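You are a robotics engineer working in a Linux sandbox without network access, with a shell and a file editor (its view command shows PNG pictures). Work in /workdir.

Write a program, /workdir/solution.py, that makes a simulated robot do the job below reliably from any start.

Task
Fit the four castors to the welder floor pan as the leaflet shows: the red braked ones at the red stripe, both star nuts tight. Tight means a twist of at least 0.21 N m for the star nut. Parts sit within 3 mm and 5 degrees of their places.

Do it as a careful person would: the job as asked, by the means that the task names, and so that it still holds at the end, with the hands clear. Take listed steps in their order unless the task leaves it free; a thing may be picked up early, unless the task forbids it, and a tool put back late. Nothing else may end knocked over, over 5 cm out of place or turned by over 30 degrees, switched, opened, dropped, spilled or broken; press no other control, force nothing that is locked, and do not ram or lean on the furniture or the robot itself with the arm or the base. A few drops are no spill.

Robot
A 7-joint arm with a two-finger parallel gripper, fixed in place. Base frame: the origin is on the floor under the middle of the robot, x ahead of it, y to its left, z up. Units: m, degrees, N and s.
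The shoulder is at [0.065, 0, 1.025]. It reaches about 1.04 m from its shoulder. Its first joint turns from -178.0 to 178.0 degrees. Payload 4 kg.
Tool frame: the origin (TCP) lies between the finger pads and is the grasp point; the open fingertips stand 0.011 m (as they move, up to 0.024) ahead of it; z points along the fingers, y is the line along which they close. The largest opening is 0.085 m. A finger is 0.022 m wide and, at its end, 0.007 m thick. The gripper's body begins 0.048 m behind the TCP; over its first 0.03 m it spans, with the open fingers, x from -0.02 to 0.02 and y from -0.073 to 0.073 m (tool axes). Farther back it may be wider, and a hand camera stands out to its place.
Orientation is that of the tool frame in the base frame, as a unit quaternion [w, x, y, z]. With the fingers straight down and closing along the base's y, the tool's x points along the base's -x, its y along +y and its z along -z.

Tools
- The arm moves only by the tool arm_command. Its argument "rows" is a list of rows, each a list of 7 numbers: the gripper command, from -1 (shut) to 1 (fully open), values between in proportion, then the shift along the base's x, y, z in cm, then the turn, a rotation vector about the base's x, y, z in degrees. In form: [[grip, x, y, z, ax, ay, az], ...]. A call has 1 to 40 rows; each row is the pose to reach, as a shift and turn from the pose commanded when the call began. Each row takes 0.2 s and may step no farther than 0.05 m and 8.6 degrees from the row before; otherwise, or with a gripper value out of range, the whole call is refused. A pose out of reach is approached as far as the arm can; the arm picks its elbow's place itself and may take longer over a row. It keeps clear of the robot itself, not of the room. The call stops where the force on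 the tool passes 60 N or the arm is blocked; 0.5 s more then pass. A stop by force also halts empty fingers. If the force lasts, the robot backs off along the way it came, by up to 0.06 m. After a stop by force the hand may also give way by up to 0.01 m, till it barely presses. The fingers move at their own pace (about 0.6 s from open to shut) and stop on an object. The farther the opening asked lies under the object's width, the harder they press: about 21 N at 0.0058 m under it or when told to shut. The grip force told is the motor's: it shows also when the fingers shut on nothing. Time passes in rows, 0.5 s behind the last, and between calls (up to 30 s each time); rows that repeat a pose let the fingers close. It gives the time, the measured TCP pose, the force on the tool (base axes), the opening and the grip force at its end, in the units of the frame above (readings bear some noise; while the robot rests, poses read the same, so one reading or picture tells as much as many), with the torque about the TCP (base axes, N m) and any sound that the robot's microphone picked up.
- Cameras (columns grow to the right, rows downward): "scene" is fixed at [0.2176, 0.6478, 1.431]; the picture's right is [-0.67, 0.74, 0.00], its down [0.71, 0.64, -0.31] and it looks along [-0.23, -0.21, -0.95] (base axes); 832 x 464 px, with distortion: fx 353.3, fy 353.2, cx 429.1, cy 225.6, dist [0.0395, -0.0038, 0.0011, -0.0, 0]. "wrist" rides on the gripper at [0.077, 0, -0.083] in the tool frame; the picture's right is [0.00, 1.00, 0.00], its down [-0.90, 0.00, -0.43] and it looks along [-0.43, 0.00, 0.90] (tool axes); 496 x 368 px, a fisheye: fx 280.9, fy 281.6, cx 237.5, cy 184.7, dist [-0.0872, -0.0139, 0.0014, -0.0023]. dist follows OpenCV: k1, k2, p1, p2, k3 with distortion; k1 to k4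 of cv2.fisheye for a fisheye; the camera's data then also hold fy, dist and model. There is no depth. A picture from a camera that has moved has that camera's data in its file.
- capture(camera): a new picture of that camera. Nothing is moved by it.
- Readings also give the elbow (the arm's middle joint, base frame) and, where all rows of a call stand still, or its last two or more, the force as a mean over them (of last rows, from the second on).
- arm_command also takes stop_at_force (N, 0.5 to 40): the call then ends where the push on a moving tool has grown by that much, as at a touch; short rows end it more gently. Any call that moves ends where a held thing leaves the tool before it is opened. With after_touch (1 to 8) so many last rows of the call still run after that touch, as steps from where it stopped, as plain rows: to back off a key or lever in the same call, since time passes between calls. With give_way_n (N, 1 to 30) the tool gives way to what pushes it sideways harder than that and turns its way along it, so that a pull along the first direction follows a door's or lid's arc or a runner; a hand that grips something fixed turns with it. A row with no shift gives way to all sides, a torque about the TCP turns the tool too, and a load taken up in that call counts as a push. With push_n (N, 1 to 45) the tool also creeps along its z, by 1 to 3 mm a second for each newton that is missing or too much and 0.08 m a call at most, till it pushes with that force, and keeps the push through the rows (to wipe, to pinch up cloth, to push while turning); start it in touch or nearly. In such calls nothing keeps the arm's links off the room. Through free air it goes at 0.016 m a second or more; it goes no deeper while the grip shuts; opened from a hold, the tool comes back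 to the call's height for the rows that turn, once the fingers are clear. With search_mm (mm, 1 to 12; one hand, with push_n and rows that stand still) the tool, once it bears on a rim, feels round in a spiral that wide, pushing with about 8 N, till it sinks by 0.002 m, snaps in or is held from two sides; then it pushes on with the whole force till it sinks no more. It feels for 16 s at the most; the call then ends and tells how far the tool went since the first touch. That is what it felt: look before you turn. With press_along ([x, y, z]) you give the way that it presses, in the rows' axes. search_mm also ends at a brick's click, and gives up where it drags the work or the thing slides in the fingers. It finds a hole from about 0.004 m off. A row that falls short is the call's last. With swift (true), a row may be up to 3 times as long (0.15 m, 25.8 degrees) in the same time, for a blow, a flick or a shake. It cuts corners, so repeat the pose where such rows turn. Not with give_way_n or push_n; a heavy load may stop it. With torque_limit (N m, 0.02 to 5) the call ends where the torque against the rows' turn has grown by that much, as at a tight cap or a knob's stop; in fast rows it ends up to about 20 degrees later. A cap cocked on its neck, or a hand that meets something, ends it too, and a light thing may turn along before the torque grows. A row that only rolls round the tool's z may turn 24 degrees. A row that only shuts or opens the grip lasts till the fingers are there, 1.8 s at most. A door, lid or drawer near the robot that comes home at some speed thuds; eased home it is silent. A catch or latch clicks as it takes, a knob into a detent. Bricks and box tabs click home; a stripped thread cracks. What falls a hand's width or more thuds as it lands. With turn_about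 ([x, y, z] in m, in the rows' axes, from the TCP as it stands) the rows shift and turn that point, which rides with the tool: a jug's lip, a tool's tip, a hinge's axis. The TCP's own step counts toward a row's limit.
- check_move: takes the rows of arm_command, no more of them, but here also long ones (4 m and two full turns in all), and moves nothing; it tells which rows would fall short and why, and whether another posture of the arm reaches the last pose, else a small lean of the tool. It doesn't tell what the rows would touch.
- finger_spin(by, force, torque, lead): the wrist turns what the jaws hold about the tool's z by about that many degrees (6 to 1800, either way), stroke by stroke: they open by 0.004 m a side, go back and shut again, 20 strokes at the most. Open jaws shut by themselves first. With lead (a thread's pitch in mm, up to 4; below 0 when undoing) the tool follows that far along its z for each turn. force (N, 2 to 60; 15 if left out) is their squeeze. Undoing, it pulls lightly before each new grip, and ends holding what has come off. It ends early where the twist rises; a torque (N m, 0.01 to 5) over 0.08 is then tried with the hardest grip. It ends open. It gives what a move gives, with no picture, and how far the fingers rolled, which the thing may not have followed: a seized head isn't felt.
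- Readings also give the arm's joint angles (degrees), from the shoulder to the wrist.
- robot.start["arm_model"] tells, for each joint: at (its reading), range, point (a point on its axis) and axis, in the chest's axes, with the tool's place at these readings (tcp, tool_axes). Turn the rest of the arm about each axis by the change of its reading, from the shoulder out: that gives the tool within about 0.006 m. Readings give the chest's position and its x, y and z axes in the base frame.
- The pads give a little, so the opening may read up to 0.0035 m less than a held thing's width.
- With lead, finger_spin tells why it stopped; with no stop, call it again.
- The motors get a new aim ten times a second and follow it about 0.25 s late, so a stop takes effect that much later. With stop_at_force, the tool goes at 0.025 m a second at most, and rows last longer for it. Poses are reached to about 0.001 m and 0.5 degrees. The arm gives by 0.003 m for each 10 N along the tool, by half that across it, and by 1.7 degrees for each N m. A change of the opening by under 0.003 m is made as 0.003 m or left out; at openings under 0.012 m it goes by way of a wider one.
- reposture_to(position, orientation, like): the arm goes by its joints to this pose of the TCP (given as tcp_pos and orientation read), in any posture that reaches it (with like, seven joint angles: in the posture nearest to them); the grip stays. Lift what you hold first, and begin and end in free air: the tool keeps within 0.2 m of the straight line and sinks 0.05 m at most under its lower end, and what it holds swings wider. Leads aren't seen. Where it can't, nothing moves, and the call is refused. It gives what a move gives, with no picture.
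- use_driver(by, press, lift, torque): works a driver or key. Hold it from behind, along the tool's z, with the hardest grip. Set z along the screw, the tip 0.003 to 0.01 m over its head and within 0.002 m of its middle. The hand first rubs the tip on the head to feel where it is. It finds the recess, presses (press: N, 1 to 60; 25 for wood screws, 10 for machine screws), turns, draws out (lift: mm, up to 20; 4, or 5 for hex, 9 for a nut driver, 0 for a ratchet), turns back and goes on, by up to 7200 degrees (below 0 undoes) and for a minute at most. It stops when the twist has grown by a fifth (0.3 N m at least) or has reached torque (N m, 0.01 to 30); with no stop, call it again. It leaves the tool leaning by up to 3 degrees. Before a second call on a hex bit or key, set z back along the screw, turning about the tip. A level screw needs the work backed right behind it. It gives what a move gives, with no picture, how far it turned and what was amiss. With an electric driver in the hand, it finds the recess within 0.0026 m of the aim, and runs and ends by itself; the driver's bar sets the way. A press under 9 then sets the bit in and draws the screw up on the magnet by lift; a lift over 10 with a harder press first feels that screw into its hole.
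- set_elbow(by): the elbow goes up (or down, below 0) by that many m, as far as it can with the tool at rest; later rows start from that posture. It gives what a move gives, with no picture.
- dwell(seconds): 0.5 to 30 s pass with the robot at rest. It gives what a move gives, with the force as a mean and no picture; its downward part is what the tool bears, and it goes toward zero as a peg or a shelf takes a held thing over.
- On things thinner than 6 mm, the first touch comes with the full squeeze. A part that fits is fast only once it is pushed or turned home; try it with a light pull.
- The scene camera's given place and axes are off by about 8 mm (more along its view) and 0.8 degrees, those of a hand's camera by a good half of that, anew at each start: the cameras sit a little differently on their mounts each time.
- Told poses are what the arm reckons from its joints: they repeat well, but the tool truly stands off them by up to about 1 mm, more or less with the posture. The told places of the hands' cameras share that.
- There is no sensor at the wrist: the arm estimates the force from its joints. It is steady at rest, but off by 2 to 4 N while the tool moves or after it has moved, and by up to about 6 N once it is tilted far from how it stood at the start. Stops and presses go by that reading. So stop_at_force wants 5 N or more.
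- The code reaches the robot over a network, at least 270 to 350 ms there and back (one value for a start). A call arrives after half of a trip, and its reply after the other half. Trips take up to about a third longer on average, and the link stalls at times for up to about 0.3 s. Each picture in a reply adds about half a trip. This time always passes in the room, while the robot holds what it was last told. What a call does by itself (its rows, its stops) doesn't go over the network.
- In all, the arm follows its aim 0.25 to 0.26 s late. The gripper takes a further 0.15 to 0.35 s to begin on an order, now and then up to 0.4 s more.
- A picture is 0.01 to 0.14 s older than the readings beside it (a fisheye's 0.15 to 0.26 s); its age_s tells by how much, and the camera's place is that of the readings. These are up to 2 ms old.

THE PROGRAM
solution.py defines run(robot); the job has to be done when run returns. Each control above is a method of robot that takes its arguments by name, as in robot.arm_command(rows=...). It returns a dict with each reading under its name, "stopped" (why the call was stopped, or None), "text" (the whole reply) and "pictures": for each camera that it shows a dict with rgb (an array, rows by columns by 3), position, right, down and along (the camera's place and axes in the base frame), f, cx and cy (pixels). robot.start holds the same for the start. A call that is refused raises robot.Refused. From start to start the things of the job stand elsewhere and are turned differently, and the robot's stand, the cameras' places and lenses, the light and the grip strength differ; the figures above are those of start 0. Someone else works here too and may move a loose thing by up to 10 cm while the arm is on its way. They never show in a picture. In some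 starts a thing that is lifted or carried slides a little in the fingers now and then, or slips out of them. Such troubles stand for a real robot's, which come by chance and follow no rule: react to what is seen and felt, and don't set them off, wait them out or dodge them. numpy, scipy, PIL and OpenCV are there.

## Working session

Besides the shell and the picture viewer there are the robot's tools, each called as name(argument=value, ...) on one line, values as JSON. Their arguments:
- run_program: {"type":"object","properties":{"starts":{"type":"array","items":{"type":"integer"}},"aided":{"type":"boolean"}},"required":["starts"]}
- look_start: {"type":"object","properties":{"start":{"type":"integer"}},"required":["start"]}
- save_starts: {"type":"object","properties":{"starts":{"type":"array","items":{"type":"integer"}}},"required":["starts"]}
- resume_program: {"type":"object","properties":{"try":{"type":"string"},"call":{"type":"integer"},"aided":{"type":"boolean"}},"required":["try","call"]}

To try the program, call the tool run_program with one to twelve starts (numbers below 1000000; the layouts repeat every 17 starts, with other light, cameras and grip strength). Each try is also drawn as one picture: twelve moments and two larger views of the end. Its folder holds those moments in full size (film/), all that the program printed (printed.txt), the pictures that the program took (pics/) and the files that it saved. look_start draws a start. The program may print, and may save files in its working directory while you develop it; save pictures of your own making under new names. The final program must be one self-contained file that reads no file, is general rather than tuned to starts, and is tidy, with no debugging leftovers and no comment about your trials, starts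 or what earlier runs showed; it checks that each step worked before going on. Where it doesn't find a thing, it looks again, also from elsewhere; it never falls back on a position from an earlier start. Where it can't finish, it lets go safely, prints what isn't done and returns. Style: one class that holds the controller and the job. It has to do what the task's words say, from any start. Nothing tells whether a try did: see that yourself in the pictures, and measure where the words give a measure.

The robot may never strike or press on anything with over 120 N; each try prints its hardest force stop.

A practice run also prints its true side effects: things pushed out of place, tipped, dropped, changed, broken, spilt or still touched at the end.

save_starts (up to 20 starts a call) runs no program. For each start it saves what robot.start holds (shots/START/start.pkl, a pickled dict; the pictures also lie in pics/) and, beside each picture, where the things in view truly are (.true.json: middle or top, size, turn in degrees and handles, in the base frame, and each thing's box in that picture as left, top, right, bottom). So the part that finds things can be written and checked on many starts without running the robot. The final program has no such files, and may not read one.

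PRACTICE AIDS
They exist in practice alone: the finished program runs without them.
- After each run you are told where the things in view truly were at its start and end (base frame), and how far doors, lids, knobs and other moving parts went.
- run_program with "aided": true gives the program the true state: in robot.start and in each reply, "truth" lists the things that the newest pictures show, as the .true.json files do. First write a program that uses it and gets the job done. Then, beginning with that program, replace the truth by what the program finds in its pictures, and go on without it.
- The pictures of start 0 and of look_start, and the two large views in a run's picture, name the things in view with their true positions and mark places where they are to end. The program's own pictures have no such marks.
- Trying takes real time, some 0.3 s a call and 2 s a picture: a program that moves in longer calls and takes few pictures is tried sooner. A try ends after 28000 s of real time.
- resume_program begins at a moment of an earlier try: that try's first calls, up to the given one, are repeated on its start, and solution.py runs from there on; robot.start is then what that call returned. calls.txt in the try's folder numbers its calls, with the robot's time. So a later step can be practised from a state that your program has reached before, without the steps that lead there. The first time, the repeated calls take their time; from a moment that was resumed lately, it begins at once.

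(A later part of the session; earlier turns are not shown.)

```bash
cd /workdir; cat src/c_job.py
```

```text
    def find_pan(self):
        """Looks for the pan with the scene camera and, failing that, with both cameras from elsewhere."""
        views = [self.overview()]
        best, grid = self.spot_pan(views), bench_grid(self.bench)
        middle = grid[(mosaic(views, "green", grid) > 0.6) & (distances(SHOULDER) < 0.75)].mean(0)
        for aside in (0, -0.2, 0.2):
            if rating(best) < 0.68:
                lookout = aimed(middle + aside * direction(azimuth(middle) + 90), 0.38, 0, 25)
                best = max(best, self.spot_pan([self.look_from(lookout), self.overview()]), key=rating)
        if rating(best) < 0.55:
            raise RuntimeError("the pan was not found")
        self.pan = best[1]

    def survey(self):
        """Finds the pan, calibrates the camera on it, and maps the bench round it."""
        self.find_pan()
        middle = self.pan[:3, 3]
        views = [self.look_from(aimed(middle, distance, twist, lean)) for distance, twist, lean in (
            (0.30, 130, 5), (0.24, 60, 0), (0.38, 0, 25), (0.20, 0, 25), (0.24, -60, 0), (0.30, -130, 5))]
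        views += self.side_views(1)
        self.calibrate(views)
        self.outline = bench_plan(bench_colours(views, self.bench)[0], self.bench)
        self.take_stock(self.completed(views))
        self.foreign, self.calibrated = self.clutter, True

    def side_views(self, spread):
        middle = self.pan[:3, 3]
        outward, left = direction(azimuth(middle)), direction(azimuth(middle) + 90)
        return [self.look_from(aimed(middle + a * outward + spread * b * left, 0.33, 0, 25))
                for a, b in ((-0.16, -0.18), (-0.08, 0.2))]

    def completed(self, views):
        """The views, and more of those parts of the bench before and beside the pan that they leave out."""
        grid = bench_grid(self.bench)
        wanted = self.outline.top & (distances(SHOULDER) < radius(self.pan[:3, 3])) & (self.doubt() == 0)
        for _ in range(3):
            detail = np.max([sample(view.clear, project(view, grid)) * sharpness(view, grid) for view in views], 0)
            blind = ndimage.distance_transform_edt(wanted & (detail < LEAST_DETAIL))
            if blind.max() * CELL > 0.012:
                views = views + [self.look_from(aimed(grid.reshape(-1, 3)[blind.argmax()], 0.3, 0, 15))]
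        return views

    def look_round(self, spread):
        """Looks at the pan and the bench afresh, beginning with the place where the hand is."""
        here = at_height(self.tool, self.bench)[:3, 3]
        self.move(drawn_in(at_height(self.tool, max(self.tool[2, 3], self.bench + 0.2))), pace=0.02)
        rests = [rest.pose[:3, 3] for rest in self.lying("washer rest") if self.free_seats("washer")]
        views = [self.look_from(aimed(spot, 0.3, 0, 20)) for spot in [here] + rests]
        for twist, lean in ((60, 5), (-60, 5), (0, 25)):
            views.append(self.look_from(aimed(self.pan[:3, 3], 0.33, twist, lean)))
        if not self.track_pan(views[-1]):
            self.pan = recognise(views[-3:], MODELS["pan"], self.pan, 0.13)[1]
            if not (self.track_pan(views[-1]) or self.track_pan(views[-2])):
                raise RuntimeError("the pan was lost from sight")
        return self.completed(views + self.side_views(spread))

    def take_stock(self, views):
        """Finds the parts that stand as they should, and the heights of all else on the bench."""
        _, bare = bench_colours(views, self.bench)
        earlier = [part for part in self.loose if not (part.askew or at_cells(bare, part.pose[:3, 3]))]
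        self.loose = []
        for name in CASTORS + ("clamp bar", "washer rest", "star nut", "washer"):
            if name == "washer":
                self.find_washers(views)
            else:
                self.search(name, views, bare)
            gap = 0.012 if name == "washer" else 0.03
            for part in earlier:                # what these views do not show is taken to lie where it lay
                if part.name == name and self.missing(name) and self.is_new(part.pose, gap):
                    self.loose.append(part)
        grid, known = bench_grid(self.bench), self.known()
        seen = np.max([sample(without(view, known).clear, project(view, grid)) for view in views], 0) > 0.9
        self.clutter = np.where(seen, ~bare, self.clutter) & self.outline.top
        self.map_clutter()

    def map_clutter(self):
        """What is not a known part counts as an obstacle: the more of the bench it hides, the taller."""
        self.clutter = ndimage.binary_opening(self.clutter & (grown(relief(self.known()), 0.025) == 0))
        behind, rise = self.clutter, 0
        for step in range(30):
            behind = behind & ndimage.shift(self.clutter, step * self.outline.across[1::-1], order=0)
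            rise = rise + 2 * CELL * behind
        heights = self.clutter * (self.bench + np.maximum(rise, 0.035))
        self.strange = np.where(self.outline.ends, 2.0, heights).astype(np.float32)

    def lying(self, name):
        return [part for part in self.loose if part.name == name]

    def missing(self, name):
        """How many parts of a kind are not accounted for."""
        parts = self.loose + self.fitted + [self.held] * bool(self.held)
        return (1 if name == "washer rest" else 2) - sum(part.name == name for part in parts)

    def known(self, *but):
        """The solids of the pan and of the parts on and round it."""
        loose = [part for part in self.loose if not any(part is other for other in but)]
        return (solids(MODELS["pan"], self.pan) + self.on_pan(*but)
                + [s for part in loose for s in solids(MODELS[part.name], part.pose)])

    def on_pan(self, *but):
        fitted = [part for part in self.fitted if not any(part is other for other in but)]
        return [s for part in fitted for s in solids(MODELS[part.name], self.pan @ part.seat)]

    def forget(self, part):
        self.loose = [other for other in self.loose if other is not part]

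    def missed(self, what, pose):
        """How often a part of this name, or a grip of this width, was tried here in vain."""
        return sum(tried == what and apart(pose, other) < 0.02 for tried, other in self.misses)

    def is_new(self, pose, gap=0.02):
        taken = [part.pose for part in self.loose] + [self.pan @ part.seat for part in self.fitted]
        return all(apart(pose, other) > gap for other in taken)

    def doubt(self):
        """A bench map that grows with the distance beyond the ring in which the parts are laid out."""
        return np.maximum(distances(self.pan[:3, 3]) - 0.36, 0)

    def search(self, name, views, bare):
        """Adds parts of this kind that stand upright on the bench to the loose ones."""
        model, missing, doubt, found = MODELS[name], self.missing(name), self.doubt(), []
        if not missing:
            return
        resized = ndimage.binary_erosion if name in CASTORS else ndimage.binary_dilation
        inland = resized(self.outline.top, iterations=2)
        inland &= grown(bare.astype(np.uint8), model.blob + 0.5 * model.height) > 0
        for guess in candidates(views, model, self.bench, inland & (relief(self.known()) == 0), 18, 2 * doubt):
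            sure = [pose for score, pose in found if score > 0.62]
            if len(sure) >= missing:
                break
            if any(apart(guess, pose) < 0.4 * model.blob + 0.6 * model.height for pose in sure):
                continue
            seeing = best_views(views, guess[:3, 3] + model.heart[2] * UP, 3)
            score, pose = recognise(seeing, model, guess, 0.03 if name in CASTORS else 0.016)
            score -= 0.8 * at_cells(doubt, pose[:3, 3]) + 0.25 * at_cells(self.foreign, pose[:3, 3])
            alone = self.is_new(pose) and all(apart(pose, other) > 0.02 for _, other in found)
            likely = score > (0.5 if name in CASTORS else 0.42) and not self.missed(name, pose)
            if likely and alone and at_cells(inland, pose[:3, 3]):
                found.append((score, pose))
        self.loose += [new_part(name, pose) for _, pose in sorted(found, key=rating, reverse=True)[:missing]]

    def free_posts(self):
        """The places on the washers' rest that are free."""
        posts = [rest.pose @ frame((side * REST_SPAN, 0, REST_TOP))
                 for rest in self.lying("washer rest") for side in (-1, 1)]
        return [post[:3, 3] for post in posts if self.is_new(post)]

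    def find_washers(self, views):
        """Looks on their rest and, for any that are not there, on the pan, on the bars and on the bench."""
        fields = [(rest.pose[:3, 3] + REST_TOP * UP, 0.09, REST_TOP) for rest in self.lying("washer rest")]
        fields += [(self.pan[:3, 3] + (PAN_TOP + room) * UP, 0.17, room) for room in (0, PLATE + BAR)]
        for middle, span, room in fields + [(self.pan[:3, 3], 0.42, 0)]:
            if not self.missing("washer"):
                break
            found = [self.pan @ part.seat for part in self.fitted if part.name == "washer"]
            found = [solids(MODELS["washer"], pose)[0] for pose in found + [part.pose for part in self.lying("washer")]]
            for score, pose in rings([without(view, found) for view in views], middle, span):
                likely = score > 0.58 and abs(self.room_under(pose) - room) < 0.002 and self.missed("washer", pose) < 3
                if likely and self.is_new(pose, 0.012) and self.missing("washer"):
                    self.loose.append(new_part("washer", pose))

    def past_parts(self, view, name, level=0.5):
        """The view with the known parts bleached, and without the pan's stripe if that could pass for this one."""
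        pan = solids(MODELS["pan"], self.pan)
        return without(bleached(view, self.known()[len(pan):], level), pan[1:2] * (MODELS[name].key == "red"))

    def hunt(self, name, views):
        """Takes a close look at the likeliest places for a part that may have fallen anyhow."""
        floor = np.maximum(relief(solids(MODELS["pan"], self.pan)[:1]), self.bench)
        doubt = 2 * self.doubt() + 0.3 * self.foreign + distances(self.last_held)
        views = [self.past_parts(view, name, 0) for view in views]
        guesses = candidates(views, MODELS[name], floor, self.outline.top, 20, doubt)
        found = []
        while guesses and len(found) < 3 and all(part.score < 0.55 for part in found):
            guess = guesses[0]
            guesses = [other for other in guesses if apart(other, guess) > 0.03]
            if self.missed(name, guess) < 4:
                found.append(self.inspect(name, guess[:3, 3]))
                if found[-1].score < 0.55:
                    self.misses += [(name, guess)] * 2
        self.admit(found)

    def admit(self, found):
        """Adds the best of the inspected parts to the loose ones, if it is credible."""
        self.loose += sorted((part for part in found if part.score > 0.33), key=lambda part: -part.score)[:1]
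        self.map_clutter()

    def inspect(self, name, spot):
        """Looks from three sides at a part that may lie anyhow near a spot on the bench or the pan."""
        model, heart = MODELS[name], spot + 0.7 * MODELS[name].heart[2] * UP
        views = [self.past_parts(self.look_from(self.cruising(aimed(heart, 0.22, twist, lean))), name)
                 for twist, lean in ((70, 0), (-70, 0), (0, 20))]
        score, pose = recognise(views, model, frame(np.r_[spot[:2], self.bench]), 0.03)
        if score < 0.6 or self.room_under(pose) < -0.002 or self.missed(name, pose) > 1:
            under = np.maximum(at_cells(relief(self.known()), level_grid(spot, 0, 1, 0.02)), self.bench)
            score, pose = identify(views, model, heart, np.unique(under.round(3))[:2])
        askew = tilt_of(pose) > 6 or foot_of(model, pose) > self.bench + 0.005 or self.missed(name, pose) > 1
        pose = pose if askew else frame(np.r_[pose[:2, 3], self.bench], yaw_of(pose))
        body = solids(model, pose)
        coloured = [np.average(view.maps[model.key] * view.clear, weights=cover(view, body) + 1e-9) for view in views]
        score *= ramp(np.mean(coloured), 0.03, 0.12)
        return new_part(name, pose, askew=askew, score=score - 0.25 * at_cells(self.foreign, heart_of(model, pose)))

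    def locate(self, view, name, near):
        """Measures a part at a known height near a pose. Gives its pose and how far a castor's fork is swivelled."""
        model = MODELS[name]
        if name == "washer":
            score, rough = (rings([view], near[:3, 3], 0.01) + [(0, near)])[0]
            rough = frame(rough[:3, 3], yaw_of(near))
        else:
            guesses = turns_of(near, np.arange(-12, 13, 3) if model.period else [0])
            score, rough = match([view], model, guesses, 0.01, 0.001)
        pose, share, _ = fit_level(view, model, rough, 2, 3)
        if score < 0.3 or share < 0.3 or score + share < 0.9:
            raise RuntimeError(f"the {name} is not where it was")
        return frame(pose[:3, 3], yaw_of(pose)), wrap(yaw_of(rough) - yaw_of(pose)) * (name in CASTORS)

    def track_pan(self, view):
        """Measures the pan afresh, past the parts that hide it."""
        model = MODELS["pan"]
        view = without(view, self.on_pan())
        _, rough = match([view], model, turns_of(self.pan, (-2, 0, 2)), 0.012, 0.002)
        fits = [fit([view], model, guess, (3, 3, 1.5, 0.15, 0.15, 1.5)) for guess in (self.pan, rough)]
        pose, share, strength = max(fits, key=lambda entry: entry[2])
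        if share < 0.55 or strength < 40:
            return False
        self.pan = frame(pose[:3, 3], yaw_of(pose))
        return True

    def track_hold(self, view):
        """Checks that the part is still held, and follows it if it has slid in the fingers."""
        part = self.held
        model, was = MODELS[part.name], self.tool @ part.hold
        if not self.holding():
            raise RuntimeError(f"the {part.name} left the fingers")
        turn, spans = 2 if model.period else 0.02, (3, 2, 1.5, 1.2)
        slides = np.arange(-0.002, 0.013 + SAG * (part.name in CASTORS), 0.002)
        guesses = [shifted(was, slide * way) for slide in slides for way in (-UP, self.tool[:3, 2])]
        guesses += turns_of(was, (-3, 3, -6, 6, -9, 9, -12, 12) * bool(model.period))
        others = (fit([view], model, guess, (0.4, 0.4, 1, 0.1, 0.1, turn), spans) for guess in guesses)
        first = fit([view], model, was, (0.8, 0.8, 0.5, 0.1, 0.1, turn), spans)
        part.hold = np.linalg.inv(self.tool) @ bettered(first, others, 0.9)[0]

    def holding(self):
        return self.held is not None and abs(self.opening - self.held.width) < 0.004

    # ------------------------------------------------------------ planning

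    def heights(self, *but):
        return np.maximum(self.strange, relief(self.known(*but)))

    def obstacles(self, *but):
        """Height maps of all that the hand may meet, from the cores of things outwards, each with a price."""
< truncated lines 254-418 >
...rt.name}")

    def lift(self, part, hold):
        self.held, part.hold, part.width = part, hold, self.opening
        if not self.move(shifted(self.tool, 0.03 * UP), pace=0.01):
            raise RuntimeError(f"the {part.name} could not be lifted ({self.reply['stopped']})")

    def pick(self, part, grip):
        """Measures a part from close by, grips it, sees how it lies in the fingers, and lifts it."""
        self.hover(part.pose @ grip.tool, grip.width)
        self.forget(part)
        self.misses.append((part.name, part.pose))
        pose, swivel = self.locate(self.look(), part.name, part.pose)
        if abs(swivel) < 10:
            self.grasp(part, pose @ grip.tool, grip.width)
        else:                                   # pressed down, the plate stays while the fork is turned in line with it
            self.grasp(part, pose @ frame(yaw=swivel) @ grip.tool, grip.width)
            self.move(shifted(self.tool, -0.0015 * UP))
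            self.move(shifted(pose @ grip.tool, -0.0015 * UP), rest=1)
        self.misses.pop()
        pose = fit_level(self.look(), MODELS[part.name], pose, 1.5, 2)[0]
        self.lift(part, np.linalg.inv(self.tool) @ pose)

    def drag(self, part):
        """Draws a part that there is no room to grip into the open, under the shut fingertips, and looks again."""
        self.misses.append(("drag", part.pose))
        tool, shift = self.plan_dragging(part)
        self.width = 0.0
        self.travel(shifted(tool, HOVER * UP))
        self.forget(part)
        if not self.move(shifted(tool, 0.015 * UP), pace=0.01, rest=1, stop_at_force=10):
            raise RuntimeError(f"the fingers met something on the way to the {part.name}")
        if self.move(shifted(tool, -0.012 * UP), pace=0.001, stop_at_force=5):
            raise RuntimeError(f"the fingers missed the {part.name}")
        self.move(shifted(self.tool, shift), pace=0.002, push_n=6, press_along=[0, 0, -1])
        self.move(shifted(self.tool, HOVER * UP), pace=0.015)
        self.last_held = self.tool[:3, 3]
        self.recover()

    def set_right(self, part):
        """Takes a part that lies askew to a clear spot on the bench and stands it up there."""
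        grip, end = self.plan_righting(part)
        if grip is None:
            return self.drag(part)
        self.hover(grip.tool, grip.width)
        self.forget(part)
        self.misses.append((grip.width, grip.tool))
        self.grasp(part, grip.tool, grip.width)
        self.lift(part, grip.hold)
        self.travel(end)
        self.lower_to(shifted(end, -0.006 * UP))
        spot = np.r_[heart_of(MODELS[part.name], end @ grip.hold)[:2], self.bench]
        self.misses = [(tried, pose) for tried, pose in self.misses
                       if tried != part.name or apart(pose, frame(spot)) > 0.04]
        self.admit([self.inspect(part.name, spot)])

    def carrying_to(self, pose):
        """The tool pose that brings the held part to this pose."""
        tool = pose @ np.linalg.inv(self.held.hold)
        tool = tool_frame(tool[:3, 3], yaw_of(tool), lean_of(tool))
        return shifted(tool, pose[:3, 3] - (tool @ self.held.hold)[:3, 3])

    def height_over(self, pose):
        return (self.tool @ self.held.hold)[2, 3] - pose[2, 3]

    def let_go(self):
        self.jaws(self.opening + PLAY)
        self.send([self.tool])
        self.held = None
        self.move(shifted(self.tool, HOVER * UP), pace=0.015, rest=2)

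    def lower_to(self, tool):
        """Goes down until the held part touches, and lets go."""
        self.move(shifted(tool, 0.026 * UP))
        self.move(tool, pace=0.002, stop_at_force=7)
        self.let_go()

    def set_down(self, pose):
        part = self.held
        self.travel(self.carrying_to(pose))
        self.send([self.tool] * 2)
        self.track_hold(self.look())
        self.lower_to(self.carrying_to(shifted(pose, -0.001 * UP)))
        self.loose.append(new_part(part.name, pose))

    def put_by(self):
        """Sets the held part down where it can be taken afresh: a washer on its rest, all else on the bench."""
        spot = (self.free_posts() * (self.held.name == "washer") + [self.spare_spot(self.tool)])[0]
        self.set_down(frame(spot, yaw_of(tool_frame(spot, azimuth(spot) - 180) @ self.held.hold)))

    def line_up(self, seat, entry):
        """Brings the held part to just over its pins or stud, measuring it and the pan on the way."""
        self.travel(self.carrying_to(self.pan @ seat))
        self.send([self.tool] * 2)
        for clearance in (0.008, 0.002):
            view = self.look()
            self.track_hold(view)
            if not self.track_pan(self.past_hand(view)):
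                raise RuntimeError("the pan is not where it was")
            above = self.carrying_to(shifted(self.pan @ seat, (entry + clearance) * UP))
            self.move(at_height(above, self.tool[2, 3]))
            self.move(above, pace=0.01, rest=2)
        self.settle(above)

    def put_on(self, seat):
        """Lowers the held part on to its pins or stud, feeling for them if need be, and lets go once it is down."""
        part = self.held
        entry = PIN if part.name in CASTORS else STUD_TOP - seat[2, 3]
        for _ in range(3):
            self.line_up(seat, entry)
            goal = self.pan @ seat
            overhang = (self.tool @ part.hold)[2, 3] - lowest_tip(self.tool, self.opening)
            end = {"washer": max(0.0, overhang), "star nut": THREAD}.get(part.name, 0.0)
            depth = end - (0.001 if end else 0.008)
            self.move(self.carrying_to(shifted(goal, depth * UP)), pace=0.001, stop_at_force=7)
            if self.holding() and self.height_over(goal) > end + 0.002:
                self.send([self.tool] * 5, push_n=8, search_mm=3, press_along=[0, 0, -1])
            if not self.holding() or self.height_over(goal) < end + 0.003:
                break
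            self.move(shifted(self.tool, 0.012 * UP), pace=0.005)
        else:
            raise RuntimeError(f"the {part.name} does not go on")
        self.let_go()
        if not self.confirm(self.look(), part.name, seat):
            raise RuntimeError(f"the {part.name} does not sit in its place")

    def confirm(self, view, name, seat):
        """Counts a part as fitted if the view shows it at the seat."""
        part = new_part(name, seat=seat)
        self.fitted.append(part)
        if self.sits(view, part, THREAD * (name == "star nut")):
            return True
        self.fitted.pop()
        return False

    def sits(self, view, part, raised=0.0):
        self.track_pan(view)
        model, expected = MODELS[part.name], shifted(self.pan @ part.seat, raised * UP)
        pose, share, _ = fit_level(view, model, expected, 2, 3)
        score, _ = match([view], model, [pose], 0, 0.001)
        turned = abs(wrap(yaw_of(pose) - yaw_of(expected)))
        return score > 0.15 and share > 0.35 and apart(pose, expected) < 0.002 and turned < 3

    # ------------------------------------------------------------ tightening

    def round_nut(self, nut, grip, heading):
        return frame(nut.pose[:3, 3], heading) @ grip

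    def plan_strokes(self, nut):
        """The least leaning grip with which a stroke is in reach and in the clear, and the stroke's first heading."""
        stack = [part for part in self.fitted if apart(part.seat, nut.seat) < 0.01]
        obstacles = self.obstacles(*stack)
        points = np.vstack([hand_points(WIDTHS["star nut"] + extra) for extra in (0, NUT_PLAY)])
        headings = azimuth(nut.pose[:3, 3]) - 180 + np.arange(120, -121, -TURN_STEP)
        ways = []
        for grip in map(turning_grip, range(0, 41, 5)):
            tools = [self.round_nut(nut, grip, heading) for heading in headings]
            costs = [self.awkwardness(tool, points, obstacles, 0.02) for tool in tools]
            worst = ndimage.maximum_filter1d(costs, round(SWEEP / TURN_STEP) + 1, mode="constant", cval=np.inf)
            worst += lean_of(grip) / 15 + np.abs(headings - headings.mean()) / 300
            ways.append((worst.min(), grip, headings[worst.argmin()] + SWEEP / 2))
        cost, grip, first = min(ways, key=rating)
        if cost > MOST_COST:
            raise RuntimeError("there is no room to turn the star nut")
        return grip, first

    def twist_felt(self, nut):
        """The torque on the hand about the nut's axis."""
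        arm = self.tool[:3, 3] - nut.pose[:3, 3]
        return (self.reply["ft_torque"] + np.cross(arm, self.reply["ft_force"]))[2]

    def stroke(self, nut, grip, first, last, press):
        """Swings back, grips the nut as hard as the hand can, turns it and lets go. Gives the torque at the end."""
        def arc(start, end, sink):
            steps = np.linspace(0, 1, int(abs(end - start) / TURN_STEP) + 2)[1:]
            return [shifted(self.round_nut(nut, grip, start + k * (end - start)), sink(k) * UP) for k in steps]
        lead = PITCH * (first - last) / 360 + press
        back = arc(first + wrap(yaw_of(self.tool) - first), first, lambda k: k * lead)
        back += back[-1:]
        forth = back[-1:] * 2 + arc(first, last, lambda k: (1 - k) * lead)
        self.send(back + forth, [self.width] * len(back) + [0.0] * len(forth))
        if self.reply["stopped"] or abs(self.opening - WIDTHS["star nut"]) > 0.004:
            raise RuntimeError(f"the star nut could not be turned ({self.reply['stopped']})")
        borne = self.twist_felt(nut)
        self.jaws(self.width)
        return borne - self.twist_felt(nut)

    def tighten(self, nut):
        """Runs the nut down and goes on until it has repeatedly borne more than the torque asked."""
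        nut.pose = self.pan @ nut.seat          # kept through the strokes, as the fingers draw the pan to it
        grip, first = self.plan_strokes(nut)
        self.width = WIDTHS["star nut"] + NUT_PLAY
        self.travel(self.round_nut(nut, grip, first))
        self.move(shifted(self.round_nut(nut, grip, first), 0.035 * UP), pace=0.02)
        if not self.move(self.round_nut(nut, grip, first), pace=0.005, stop_at_force=10):
            raise RuntimeError("the fingers met something on the way to the star nut")
        sweep = SWEEP
        while not bears(nut.felt):
            count = len(nut.felt)
            if count >= MOST_STROKES:
                raise RuntimeError("the star nut does not get tight")
            if count % 6 == 5:
                self.raise_elbow()
                if not self.track_pan(self.look()) or apart(self.pan @ nut.seat, nut.pose) > 0.01:
                    raise RuntimeError("the pan is not where it was")
            nut.felt.append(self.stroke(nut, grip, first, first - sweep, 0.001 * (count < 4)))
            if count > RUN_DOWN and nut.felt[-1] < TIGHT:       # the pads hold best on some parts of the lobes
                sweep = sweep - 5 if sweep > 25 else SWEEP
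        self.move(shifted(self.tool, HOVER * UP), pace=0.015, rest=2)
        nut.tight = self.sits(self.look(), nut)
        if not nut.tight:
            nut.felt = [0.0] * len(nut.felt)
            raise RuntimeError("the star nut is stiff but not down")

    # ------------------------------------------------------------ the job

    def fit_one(self, name):
        """Takes the handiest part of a kind to its seat, or to a spot from where it gets there."""
        if not self.lying(name):
            raise RuntimeError(f"no {name} was found")
        way = min(map(self.plan_fitting, self.lying(name)), key=lambda way: way.cost)
        if way.grip is None and name in CASTORS:
            raise RuntimeError(f"no {name} can be reached")
        if way.grip is None or self.may_lean(way.part):
            return self.drag(way.part)
        self.pick(way.part, way.grip)
        if way.seat is None:
            self.set_down(way.goal)
        else:
            self.put_on(way.seat)

    def next_kind(self):
        return next((name for name in ORDER if self.free_seats(name)), None)

    def slack_nuts(self):
        return [part for part in self.fitted if part.name == "star nut" and not part.tight]

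    def left_to_do(self):
        return ([f"fit a {name}" for name in ORDER for _ in self.free_seats(name)]
                + ["tighten a star nut"] * len(self.slack_nuts() + self.free_seats("star nut")))

    def free_hand(self):
        """Opens the fingers unless they hold a loose part."""
        if not self.holding():
            self.held = None
            self.jaws(max(self.opening, WIDTHS["washer"]) + PLAY / 2)

    def recover(self):
        """After a setback: frees the hand, and finds out how things stand."""
        self.free_hand()
        views = self.look_round(1 + 0.4 * (self.setbacks % 3 == 2))
        self.take_stock(views)
        if self.held:
            self.put_by()
        name = self.next_kind()
        for seat in self.free_seats(name) if name else []:
            if self.missing(name) and apart(self.pan @ seat, frame(self.last_held)) < 0.04:
                self.confirm(self.look_from(self.cruising(aimed((self.pan @ seat)[:3, 3], 0.17, 0, 15))), name, seat)
        if name and name != "washer" and self.missing(name):
            self.hunt(name, views)

    def next_step(self):
        """The step that is due, or None if there is nothing more that can be done."""
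        fallen = [part for part in self.loose if part.askew]
        nuts = [nut for nut in self.slack_nuts() if len(nut.felt) < MOST_STROKES]
        if not self.calibrated:
            return self.survey
        if self.astray:
            return self.recover
        if fallen:
            return lambda: self.set_right(fallen[0])
        if nuts:
            return lambda: self.tighten(nuts[0])
        return (lambda: self.fit_one(self.next_kind())) if self.next_kind() else None

    def attempt(self, step):
        try:
            step()
            self.astray = False
        except Exception as problem:            # whatever goes wrong, the hand must not be left holding a part
            print(f"Setback after {self.reply['time_s']:.0f} s: {problem}")
            self.setbacks, self.astray = self.setbacks + 1, True

    def withdraw(self):
        """Sets down whatever is still held, right where it is, and lifts the hand clear."""
        self.free_hand()
        if self.held:
            self.move(at_height(self.tool, self.bench), pace=0.005, stop_at_force=7)
            self.let_go()
        self.move(drawn_in(shifted(self.tool, 0.08 * UP)))

    def work(self):
        for _ in range(MOST_STEPS):
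            step = self.next_step()
            if step is None or self.setbacks >= MOST_SETBACKS:
                break
            self.attempt(step)
        if self.holding():
            self.attempt(self.put_by)
        self.attempt(self.withdraw)
        left = self.left_to_do()
        print("Not done: " + ", ".join(left) if left else "Done: all four castors are fitted and both nuts are tight.")


def run(robot):
    CastorFitter(robot).work()
```

```bash
cd /workdir; sed -n 250,422p src/c_job.py
```

```text
        return np.maximum(self.strange, relief(self.known(*but)))

    def obstacles(self, *but):
        """Height maps of all that the hand may meet, from the cores of things outwards, each with a price."""
        heights = self.heights(*but)
        cores = cv2.erode(heights, cv2.getStructuringElement(cv2.MORPH_CROSS, (3, 3)))
        margins = ((0, 20), (0.005, 3), (0.01, 1.2), (0.02, 0.4))
        return [(cores, 2 * MOST_COST)] + [(grown(heights, by), price) for by, price in margins]

    def awkwardness(self, tool, points, obstacles, hover=HOVER):
        """The cost of working at a pose: none in easy reach and free air, infinite out of reach."""
        reach, twist = stretch(shifted(tool, hover * UP)), abs(twist_of(tool))
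        if reach > WRIST_RANGE[1] or stretch(tool) < WRIST_RANGE[0] or twist > 160 or bend_of(tool) < LEAST_BEND:
            return np.inf
        points = place(tool, points)
        high = points[:, 2] - self.bench
        if high.min() < -0.001 or high[np.linalg.norm(points - tool[:3, 3], axis=1) > 0.07].min() < 0.02:
            return np.inf
        prices = (price for heights, price in obstacles if (points[:, 2] < at_cells(heights, points)).any())
        return 3 * ramp(twist, 50, 160) ** 2 + ramp(reach, 0.69, WRIST_RANGE[1]) + next(prices, 0)

    def room_under(self, pose):
        """How far the bench or the pan lies under a part."""
        x, y, z = place(np.linalg.inv(self.pan), pose[:3, 3])
        return z - PAN_TOP if abs(x) < 0.13 and abs(y) < 0.1 else pose[2, 3] - self.bench

    def plan(self, part, start, goals, steady=True):
        """The cheapest way to take a part from the start to one of the goals.

        A washer on its rest is taken across the narrow post that bears it."""
        best, shapes, room = SimpleNamespace(cost=MOST_COST, grip=None, part=part), {}, self.room_under(start)
        rests = self.lying("washer rest") if part.name == "washer" and room > WASHER else []
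        obstacles = self.obstacles(part, *rests)
        for grip in grips(part.name, room):
            grip.cost += sum((wrap(yaw_of(start @ grip.tool) - yaw_of(rest.pose) - 90, 180) / 9) ** 4 for rest in rests)
            if grip.cost >= best.cost or (steady and not grip.steady):
                continue
            if grip.width not in shapes:
                shapes[grip.width] = np.vstack([hand_points(grip.width), hand_points(grip.width + PLAY)])
            points = shapes[grip.width]
            cost = grip.cost + self.awkwardness(start @ grip.tool, points, obstacles)
            for goal in goals if cost < best.cost else []:
                total = cost + self.awkwardness(shifted(goal @ grip.tool, 0.007 * UP), points, obstacles)
                if total < best.cost:
                    best = SimpleNamespace(cost=total, grip=grip, goal=goal, part=part)
        return best

    def free_seats(self, name):
        taken = [part.seat for part in self.fitted if part.name == name]
        return [seat for seat in seats(name) if all(apart(seat, other) > 0.01 for other in taken)]

    def spare_spot(self, near, *but):
        """A roomy place on the bench, in easy reach."""
        room = ndimage.distance_transform_edt(self.outline.top & (self.heights(*but) == 0)) * CELL
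        worth = np.minimum(room, 0.09) - 0.5 * np.maximum(np.abs(distances(SHOULDER) - 0.52) - 0.08, 0)
        return bench_grid(self.bench).reshape(-1, 3)[np.argmax(worth - 0.02 * distances(near[:3, 3]))]

    def plan_fitting(self, part):
        """Straight to a free seat if the arm can do so at ease, else by way of a spot on the bench or the rest."""
        goals = [self.pan @ pose for seat in self.free_seats(part.name) for pose in alike(part.name, seat)]
        best = self.plan(part, part.pose, goals)
        best.seat = np.linalg.inv(self.pan) @ best.goal if best.grip else None
        if best.cost > 7:
            spots = self.free_posts() if part.name == "washer" else [self.spare_spot(part.pose, part)]
            for spot, yaw in itertools.product(spots, range(0, 360, 30)):
                first = self.plan(part, part.pose, [frame(spot, yaw)], steady=False)
                if first.cost + 2 < best.cost:
                    first.cost += 2 + self.plan(part, frame(spot, yaw), goals).cost
                    first.seat = None
                    best = min(best, first, key=lambda way: way.cost)
        return best

    def plan_righting(self, part):
        """The cheapest grip on a part that lies askew, and the tool pose at which it is to be set down."""
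        model, obstacles, ways = MODELS[part.name], self.obstacles(part), []
        spot, heart = self.spare_spot(part.pose, part), heart_of(model, part.pose)
        floor = max(foot_of(model, part.pose), heart[2] - self.room_under(frame(heart)))
        for grip in righting_grips(part.name, part.pose, floor):
            points = hand_points(grip.width + PLAY)
            cost = grip.cost + self.awkwardness(grip.tool, points, obstacles) + 4 * self.missed(grip.width, grip.tool)
            for twist in grip.twists if cost < MOST_COST else []:
                end = tool_frame(spot, azimuth(spot) - 180 + twist, grip.end)
                end = shifted(end, spot - np.r_[heart_of(model, end @ grip.hold)[:2], foot_of(model, end @ grip.hold)])
                ways.append((cost + self.awkwardness(shifted(end, 0.003 * UP), points, obstacles), grip, end))
        return min(ways + [(MOST_COST, None, None)], key=rating)[1:]

    def may_lean(self, part):
        """Whether this is a dropped washer that lies against something, and is worth dragging away."""
        room = self.room_under(part.pose)
        beside = at_cells(grown(relief(self.known(part)), 0.015), part.pose[:3, 3]) - part.pose[2, 3] + room
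        return part.name == "washer" and room < 0.01 and beside > 0.001 and self.missed("drag", part.pose) < 2

    def plan_dragging(self, part):
        """The pose in which the shut fingertips bear on a part, and the shift that takes it into the open."""
        model, points, obstacles = MODELS[part.name], hand_points(0.0), self.obstacles(part)
        heart, body = heart_of(model, part.pose), np.vstack(solids(model, part.pose))
        floor, size = heart[2] - self.room_under(frame(heart)), np.linalg.norm(body - heart, axis=1).max()
        room = ndimage.distance_transform_edt(self.outline.top & (self.heights(part) < floor + 0.001)) * CELL
        worth = np.minimum(room, size + 0.03) - 0.3 * distances(heart)
        shift = bench_grid(heart[2]).reshape(-1, 3)[worth.argmax()] - heart
        length, ways = np.linalg.norm(shift), [(MOST_COST, None)]
        for heading, lean in itertools.product(range(0, 360, 15), range(-20, 21, 10)) if length > 0.008 else []:
            tips = tool_frame(np.r_[heart[:2], body[:, 2].max()] + 0.006 * shift / length, heading, lean)
            tool = tips @ frame((0.011 * np.sign(lean), 0, -fingertip(0.0)))
            costs = [self.awkwardness(shifted(tool, share * shift), points, obstacles) for share in (0, 0.5, 1)]
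            ways.append((max(costs) + abs(lean) / 10, tool))
        _, tool = min(ways, key=rating)
        if tool is None:
            raise RuntimeError(f"the {part.name} cannot be reached")
        return tool, shift

    # ------------------------------------------------------------ handling

    def hand_and_load(self):
        load = solids(MODELS[self.held.name], self.held.hold) if self.held else []
        return np.vstack([hand_points(self.opening)] + load)

    def cruising(self, tool):
        """The pose raised until the hand and what it holds pass over all the parts."""
        lowest = place(tool, self.hand_and_load())[:, 2].min()
        return drawn_in(shifted(tool, max(0, self.bench + CRUISE - lowest) * UP), WRIST_RANGE[1])

    def skimming(self, poses):
        """The path, led no higher than is needed to clear what stands under it."""
        heights = grown(self.heights(), 0.025)
        heights = np.minimum(heights + CLEARANCE, self.bench + CRUISE) + SAG * (self.held.name in CASTORS)
        heights = np.maximum(heights, self.bench + 0.03)
        poses, body, now = [self.tool] + poses, self.hand_and_load(), self.tool[2, 3]
        needs = [pose[2, 3] + (at_cells(heights, place(pose, body)) - place(pose, body)[:, 2]).max() for pose in poses]
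        gaps = np.abs(np.subtract.outer(range(len(poses)), range(len(poses))))
        levels = np.maximum((needs - 0.015 * np.maximum(gaps - 1, 0)).max(1), now - 0.015 * gaps[0])
        rise = np.linspace(now, levels[0], int(np.ceil((levels[0] - now) / 0.02)) + 1)[1:]
        return [at_height(self.tool, z) for z in rise] + list(map(at_height, poses[1:], levels[1:]))

    def travel(self, target):
        """Goes to above the target; long turns are made in the middle of the reach, with little lean."""
        self.unflip()
        stops, loaded = [self.tool, target], self.held is not None
        if abs(twist_of(target) - twist_of(self.tool)) > 50:
            stops[1:1] = [swung(pose, self.hub(pose[2, 3]), 15) for pose in stops]
        for stop in map(self.cruising, stops[loaded:]):
            if not self.move(stop, pace=0.03, skim=loaded):
                raise RuntimeError(f"the arm did not get through ({self.reply['stopped']})")
            self.raise_elbow()

    def hover(self, target, width):
        self.width = width + PLAY
        self.travel(shifted(target, HOVER * UP))
        self.move(shifted(target, HOVER * UP), rest=2)

    def grasp(self, part, target, width):
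        """Goes down round the part and shuts the fingers; for a washer that lies flat they slide on the ground."""
        self.move(shifted(target, 0.04 * UP))
        if part.name == "washer" and self.room_under(part.pose) < WASHER:
            self.jaws(width + 0.005)
            self.move(shifted(target, 0.006 * UP), pace=0.01, rest=1, stop_at_force=10)
            self.move(shifted(target, -0.006 * UP), pace=0.001, stop_at_force=5)
            self.send([self.tool] * 3, push_n=4)
            self.width = 0.0
            self.send([self.tool] * 5, push_n=4)
        else:
            if self.move(target, pace=0.005, rest=1, stop_at_force=10):
                self.settle(target)
            elif not part.askew or self.tool[2, 3] > target[2, 3] + 0.005:
                raise RuntimeError(f"the fingers met something on the way to the {part.name}")
            self.jaws(0.0)
            self.send([self.tool] * 2)
        if abs(self.opening - width) > (0.011 if part.askew else 0.004):
            raise RuntimeError(f"the fingers missed the {part.name}")

    def lift(self, part, hold):
        self.held, part.hold, part.width = part, hold, self.opening
        if not self.move(shifted(self.tool, 0.03 * UP), pace=0.01):
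```

```bash
cd /workdir; cat src/b_ctrl.py
```

```text
# ---------------------------------------------------------------- the arm's reach

def wrist_of(tool):
    return tool[:3, 3] - HAND_LENGTH * tool[:3, 2]


def stretch(tool):
    return np.linalg.norm(wrist_of(tool) - SHOULDER)


def bend_of(tool):
    """How far the hand is bent down from the line of the forearm, with the elbow up."""
    reach = stretch(tool)
    droop = np.arccos(np.clip((reach ** 2 + FOREARM ** 2 - UPPER_ARM ** 2) / (2 * reach * FOREARM), -1, 1))
    slope = np.arcsin((wrist_of(tool) - SHOULDER)[2] / reach) - droop
    down = np.sin(slope) * direction(azimuth(wrist_of(tool))) - np.cos(slope) * UP
    return np.degrees(np.arcsin(tool[:3, 2] @ down))


def twist_of(tool):
    """About the last joint's angle: 0 with the camera on the far side of the hand."""
    return wrap(yaw_of(tool) - azimuth(wrist_of(tool)) + 180)


def drawn_in(tool, limit=0.69):
    """The pose, moved along the line from the shoulder until it is well within reach."""
    outward = direction(azimuth(tool[:3, 3]))
    for _ in range(80):
        if stretch(tool) > limit:
            tool = shifted(tool, -0.005 * outward)
        elif stretch(tool) < WRIST_RANGE[0] + 0.03 or bend_of(tool) < LEAST_BEND:
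            tool = shifted(tool, 0.005 * outward)
    return tool


def aimed(point, distance, twist, lean):
    """A tool pose from which the wrist camera looks at the point."""
    tool = tool_frame(point, azimuth(point) + twist - 180, lean)
    return drawn_in(tool @ frame(-distance * CAMERA_AXES[2] - CAMERA_IN_TOOL))


def swung(tool, position, most):
    """The pose taken to another place with the twist of the wrist unchanged and a lean of at most so much."""
    heading = yaw_of(tool) + azimuth(position) - azimuth(tool[:3, 3])
    return tool_frame(position, heading, np.clip(lean_of(tool), -most, most))


def at_height(pose, z):
    return shifted(pose, (z - pose[2, 3]) * UP)


def grips(name, underneath):
    """Ways to hold a part that has this much room under it, the least leaning first.

    The hand leans only about the line of closing, so that the pads stay flat on the part.
    A castor is held by its fork; held by its tread it swings, which will do for fetching it."""
    flat = name == "washer" and underneath < WASHER
    for lean in sorted(range(-20, 21, 5) if flat else range(-MOST_LEAN, MOST_LEAN + 1, 5), key=abs):
        for heading in range(0, 360, 90 if name in CASTORS else 15):
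            square = heading % 180 == 0
            if name in CASTORS:
                width, steady, cost = (FORK, True, 0) if square else (TREAD, False, 2)
                tool = tool_frame((0.008, 0, 0.0375) if square else (0.014, 0, 0.0445), heading, lean)
                tool = tool @ frame((0, 0, -0.0045))
            else:
                width, steady, cost = WIDTHS[name], True, 0.7 * (name == "clamp bar" and not square)
                lowest = {"clamp bar": 0.002 if square else BAR + 0.0015, "star nut": 0.002,
                          "washer": max(-0.006, 0.0004 - underneath)}[name]
                aside = 0.008 * np.sign(lean) if flat else 0.005 * np.clip(lean / 20, -1, 1)
                tool = tool_frame((0, 0, lowest + (0.011 - abs(aside)) * np.sin(np.radians(abs(lean)))), heading, lean)
                tool = tool @ frame((aside, 0, -fingertip(width)))
            yield SimpleNamespace(tool=tool, width=width, steady=steady, cost=cost + (lean / 25) ** 2 + abs(lean) / 25)


def righting_grips(name, pose, floor):
    """Ways to take a part that lies askew, each with the way it then hangs and the lean and twists to set it down at.

    A castor swings upright under its wheel. What lies on its side is tipped most of the way back; where there is
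    no room for that, it is first only moved and laid across the arm, a castor also by the edges of its plate."""
    model, tilt = MODELS[name], tilt_of(pose)
    heart, yaw = heart_of(model, pose), yaw_of(pose)
    hanging = frame(heart, yaw) @ frame(np.negative(model.heart))

    def ways(headings, width, past, price, change=0, cost=0, aim=heart, twists=range(-90, 91, 45)):
        for heading, lean in itertools.product(headings, range(-MOST_LEAN, MOST_LEAN + 1, 5)):
            tool = tool_frame(aim, heading, lean) @ frame((0, 0, past - fingertip(width)))
            tool = shifted(tool, max(0, floor + 0.0025 - lowest_tip(tool, width)) * UP)
            if name == "clamp bar" and change:          # the fingers have to pass the bar's arms
                tool = shifted(tool, (BAR + 0.0025 - lowest_tip(np.linalg.inv(pose) @ tool, width)) * pose[:3, 2])
            if abs(lean + change) <= MOST_LEAN:
                yield SimpleNamespace(tool=tool, width=width, hold=np.linalg.inv(tool) @ hanging, end=lean + change,
                                      twists=twists, cost=cost + price * (lean ** 2 + (lean + change) ** 2) / 2000)
    if name in CASTORS and abs(pose[2, 1]) < 0.6:
        yield from ways((yaw, yaw + 180), WHEEL, -0.015, 2 + tilt / 20)
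        yield from ways((yaw + 90, yaw + 270) if tilt < 30 else (), TREAD, 0.008, 4)
    elif tilt < 40:
        yield from ways((yaw, yaw + 180) if model.period else (), WIDTHS[name], 0.003, 1)
        yield from ways(range(0, 360, 15), WIDTHS[name], 0.003, 1, cost=3)
    else:
        hanging, top = pose, np.degrees(np.arctan2(pose[1, 2], pose[0, 2]))
        width, change = (TREAD, min(tilt - 15, 80)) if name in CASTORS else (WIDTHS[name], 60)
        past = 0.004 if name == "star nut" else 0.008
        yield from ways([top], width, past, 1, -change)
        yield from ways([top + 180], width, past, 1, change)
        yield from ways(() if name == "clamp bar" else (top, top + 180), width, 0.6 * past, 4, cost=8, twists=(-90, 90))
        if name in CASTORS:
            plate = place(pose, -0.005 * UP)
            yield from ways((top, top + 180), PLATE_SIDE, 0.002, 6, cost=10, aim=plate, twists=(-90, 90))
        else:
            yield from ways((top + 90, top + 270), model.height, past, 4, cost=10, twists=(0,))


def lowest_tip(tool, opening):
    return place(tool, np.array([(x, 0, fingertip(opening)) for x in (-0.011, 0.011)]))[:, 2].min()


def seats(name):
    """Where the two parts of a kind belong, in the pan's frame."""
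    if name in CASTORS:
        x = -STUD_X if name == "braked castor" else STUD_X
        return [frame((x, side * SEAT_Y, PAN_TOP), side * 90) for side in (-1, 1)]
    z = PAN_TOP + PLATE + {"clamp bar": 0, "washer": BOSS, "star nut": BOSS + WASHER}[name]
    return [frame((side * STUD_X, 0, z), 90 + BAR_DRAG) for side in (-1, 1)]


def alike(name, pose):
    """Poses in which the part looks the same."""
    return turns_of(pose, np.arange(0, 360, MODELS[name].period or 15))


def turning_grip(lean):
    """The hold on a star nut that sits on its washer, with the nut in the middle of the pads."""
    slope = np.sin(np.radians(lean))
    tips = tool_frame((0, 0, 0.002 + 0.003 * slope), 0, lean)
    return tips @ frame((0.004 * slope, 0, -fingertip(WIDTHS["star nut"])))


def bears(felt):
    """Whether the torques felt in the strokes show, beyond their noise, a nut that stands more than is asked."""
    latest = np.array(felt[RUN_DOWN:])[::-1]
    beyond = np.maximum(latest - TIGHT, 0)
    return bool(np.any((np.cumsum(latest - 0.05) > 0.4) & (np.cumsum(beyond > 0) >= 2) & (np.cumsum(beyond) > 0.08)))


def new_part(name, pose=None, **more):
    """A loose part has a pose, a held one a hold in the tool's frame, a fitted one a seat in the pan's."""
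    return SimpleNamespace(**{"name": name, "pose": pose, "askew": False, "felt": [], "tight": False, **more})


class CastorFitter:
    """The controller and the job. A step that does not work raises RuntimeError and is tried again."""

    def __init__(self, robot):
        self.robot = robot
        self.mount = np.zeros(6)                # error of the wrist camera's mount
        self.skew = np.zeros(3)                 # from the tool's told place to that which the camera's implies
        self.bench = BENCH_GUESS
        self.tints = {}
        self.pan = None
        self.calibrated = self.astray = False
        self.setbacks = 0
        self.loose, self.fitted, self.misses = [], [], []
        self.held = None
        self.last_held = None                   # where the hand last had a part
        self.outline = None                     # of the bench
        self.foreign = relief([]) > 0           # map of what else lay on it at first
        self.clutter = ~self.foreign            # the same as it is now, with all that is unseen
        self.strange = None                     # the heights of that
        self.note(robot.start)
        self.width = self.opening

    # ------------------------------------------------------------ moving

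    def note(self, reply):
        self.reply = reply
        w, x, y, z = reply["orientation"]
        self.tool = frame(reply["tcp_pos"] + self.skew)
        self.tool[:3, :3] = Rotation.from_quat([x, y, z, w]).as_matrix()
        self.opening = reply["opening"]
        if self.held or self.last_held is None:
            self.last_held = self.tool[:3, 3]

    def send(self, poses, widths=None, **options):
        rows = []
        for pose, width in zip(poses, widths or itertools.repeat(self.width)):
            grip = np.clip(2 * width / FULL_OPENING - 1, -1, 1)
            turn = Rotation.from_matrix(pose[:3, :3] @ self.tool[:3, :3].T).as_rotvec(degrees=True)
            rows.append(np.r_[grip, 100 * (pose[:3, 3] - self.tool[:3, 3]), turn].tolist())
        self.note(self.robot.arm_command(rows=rows, **options))

    def turn_to(self, target):
        """The turn about the vertical that takes the hand to the target within the wrist's range."""
        joint = self.reply["joint angles"][6]
        now = joint + wrap(twist_of(self.tool) - joint)
        change = twist_of(target) - now
        if abs(wrap(change)) < 30:
            change = wrap(change)
        return change + wrap(azimuth(wrist_of(target)) - azimuth(wrist_of(self.tool)))

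    def line(self, target, turn, pace):
        start, lean = self.tool[:3, 3], lean_of(self.tool)
        shift, tip = target[:3, 3] - start, lean_of(target) - lean
        count = int(np.ceil(max(np.linalg.norm(shift) / pace, np.hypot(turn, tip) / TURN_STEP, 1)))
        return [tool_frame(start + shift * k, yaw_of(self.tool) + turn * k, lean + tip * k)
                for k in np.arange(1, count + 1) / count]

    def move(self, target, pace=0.04, rest=0, skim=False, **options):
        """A straight move; pace is the step per row, rest the number of still rows at its end."""
        while True:
            turn = self.turn_to(target)
            poses = self.line(target, turn, pace)
            poses = self.skimming(poses) if skim else poses + [target] * rest
            count = 6 if np.hypot(turn, lean_of(target) - lean_of(self.tool)) > 7 * TURN_STEP else 40
            self.send(poses[:count], **options)
            aim = poses[:count][-1]
            if self.reply["stopped"] or np.linalg.norm(aim[:3, 3] - self.tool[:3, 3]) > 0.008:
                return False
            if abs(wrap(yaw_of(aim) - yaw_of(self.tool))) > 4:
                return False
            if count >= len(poses):
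                return True
            self.raise_elbow()

    def raise_elbow(self):
        """Long turns swing the elbow sideways, towards the wall; this brings it back up."""
        side = direction(azimuth(wrist_of(self.tool)) + 90)
        if abs((np.array(self.reply["elbow"]) - SHOULDER) @ side) > 0.06:
            self.note(self.robot.set_elbow(by=0.3))

    def hub(self, z):
        """A place in the middle of the reach, towards the pan."""
        towards = self.tool if self.pan is None else self.pan
        return np.r_[SHOULDER[:2], z] + 0.5 * direction(azimuth(towards[:3, 3]))

    def unflip(self):
        """A shoulder or a wrist that is flipped over runs into its stops; this brings it back."""
        angles = self.reply["joint angles"]
        if abs(wrap(angles[0] - azimuth(wrist_of(self.tool)))) > 100 or abs(angles[4]) > 110:
            self.move(drawn_in(at_height(self.tool, max(self.tool[2, 3], self.bench + 0.25))), pace=0.02)
            hub = self.hub(self.bench + 0.27)
            x, y, z, w = Rotation.from_matrix(tool_frame(hub, azimuth(hub) - 180)[:3, :3]).as_quat().tolist()
            self.note(self.robot.reposture_to(position=(hub - self.skew).tolist(), orientation=[w, x, y, z],
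                                              like=[float(azimuth(hub)), 25, 0, 80, 0, 75, 0]))

    def settle(self, target, tolerance=0.00025):
        for _ in range(3):
            if np.linalg.norm(target[:3, 3] - self.tool[:3, 3]) < tolerance:
                break
            self.move(target, rest=1)

    def jaws(self, width):
        self.width = width
        self.send([self.tool])

    # ------------------------------------------------------------ looking

    def view_of(self, camera, picture):
        tint = bench_colour(picture["rgb"])
        if tint is not None or camera not in self.tints:
            self.tints[camera] = tint if tint is not None else np.log([80.0, 115.0, 100.0])
        mount = self.mount if camera == "wrist" else np.zeros(6)
        return make_view(picture, self.opening, mount, self.tints[camera])

    def look(self):
        reply = self.robot.capture(camera="wrist")
        view = self.view_of("wrist", reply["pictures"]["wrist"])
        self.skew = view.tool[:3, 3] - reply.get("tcp_pos", self.reply["tcp_pos"])
        self.tool = view.tool
        return view

    def overview(self):
        return self.view_of("scene", self.robot.capture(camera="scene")["pictures"]["scene"])

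    def past_hand(self, view):
        """The view without the part that is held."""
        return without(view, solids(MODELS[self.held.name], view.tool @ self.held.hold)) if self.held else view

    def inland(self, tool):
        """The pose moved towards the pan until the hand is clear of what stands past the bench's ends."""
        for _ in range(20 * (self.outline is not None)):
            if at_cells(self.outline.ends, place(tool, self.hand_and_load())).any():
                tool = at_height(shifted(tool, 0.05 * (self.pan[:3, 3] - tool[:3, 3])), tool[2, 3])
        return tool

    def look_from(self, tool):
        tool = self.inland(tool)
        self.unflip()
        if not self.move(tool, rest=1) and apart(self.tool, tool) > 0.08:
            raise RuntimeError(f"the arm did not get to its lookout ({self.reply['stopped']})")
        self.raise_elbow()
        return self.past_hand(self.look())

    def spot_pan(self, views):
        """The score and the pose of the best match for the pan."""
        model, reach, best = MODELS["pan"], distances(SHOULDER), (0.0, None)
        for guess in candidates(views, model, self.bench, (reach > 0.25) & (reach < 0.95), 10):
            if rating(best) < 0.7:
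                best = max(best, recognise(best_views(views, guess[:3, 3], 2), model, guess, 0.12), key=rating)
        return best

    def calibrate(self, views):
        """Finds the wrist camera's mounting error and the pan's pose from several views of the pan."""
        model, found = MODELS["pan"], []
        for view in views:
            score, pose = recognise([view], model, self.pan, 0.035)
            pose, share, _ = fit([view], model, pose, (5, 5, 8, 1, 1, 2), spans=(4, 3, 2, 1.5))
            if score > 0.6 and share > 0.6:
                found.append(find_edges(view, model, pose, 1.5))
        if len(found) < 3:
            raise RuntimeError("the pan was not seen well enough to calibrate the camera")

        def errors(values):
            pose = frame(values[6:9], np.degrees(values[9]))
            for f in found:
                remount(f.view, values[:6])
            return np.concatenate([edge_errors(f, pose) for f in found] + [values[:6] / 0.01])
        values = np.r_[self.mount, self.pan[:3, 3], np.radians(yaw_of(self.pan))]
        for scale in (5.0, 0.5):
            values = least_squares(errors, values, loss="soft_l1", f_scale=scale, x_scale=1e-3).x
        self.mount, self.pan, self.bench = values[:6], frame(values[6:9], np.degrees(values[9])), values[8]
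        for view in views:
            remount(view, self.mount)
            view.clear = clear_pixels(view)
```

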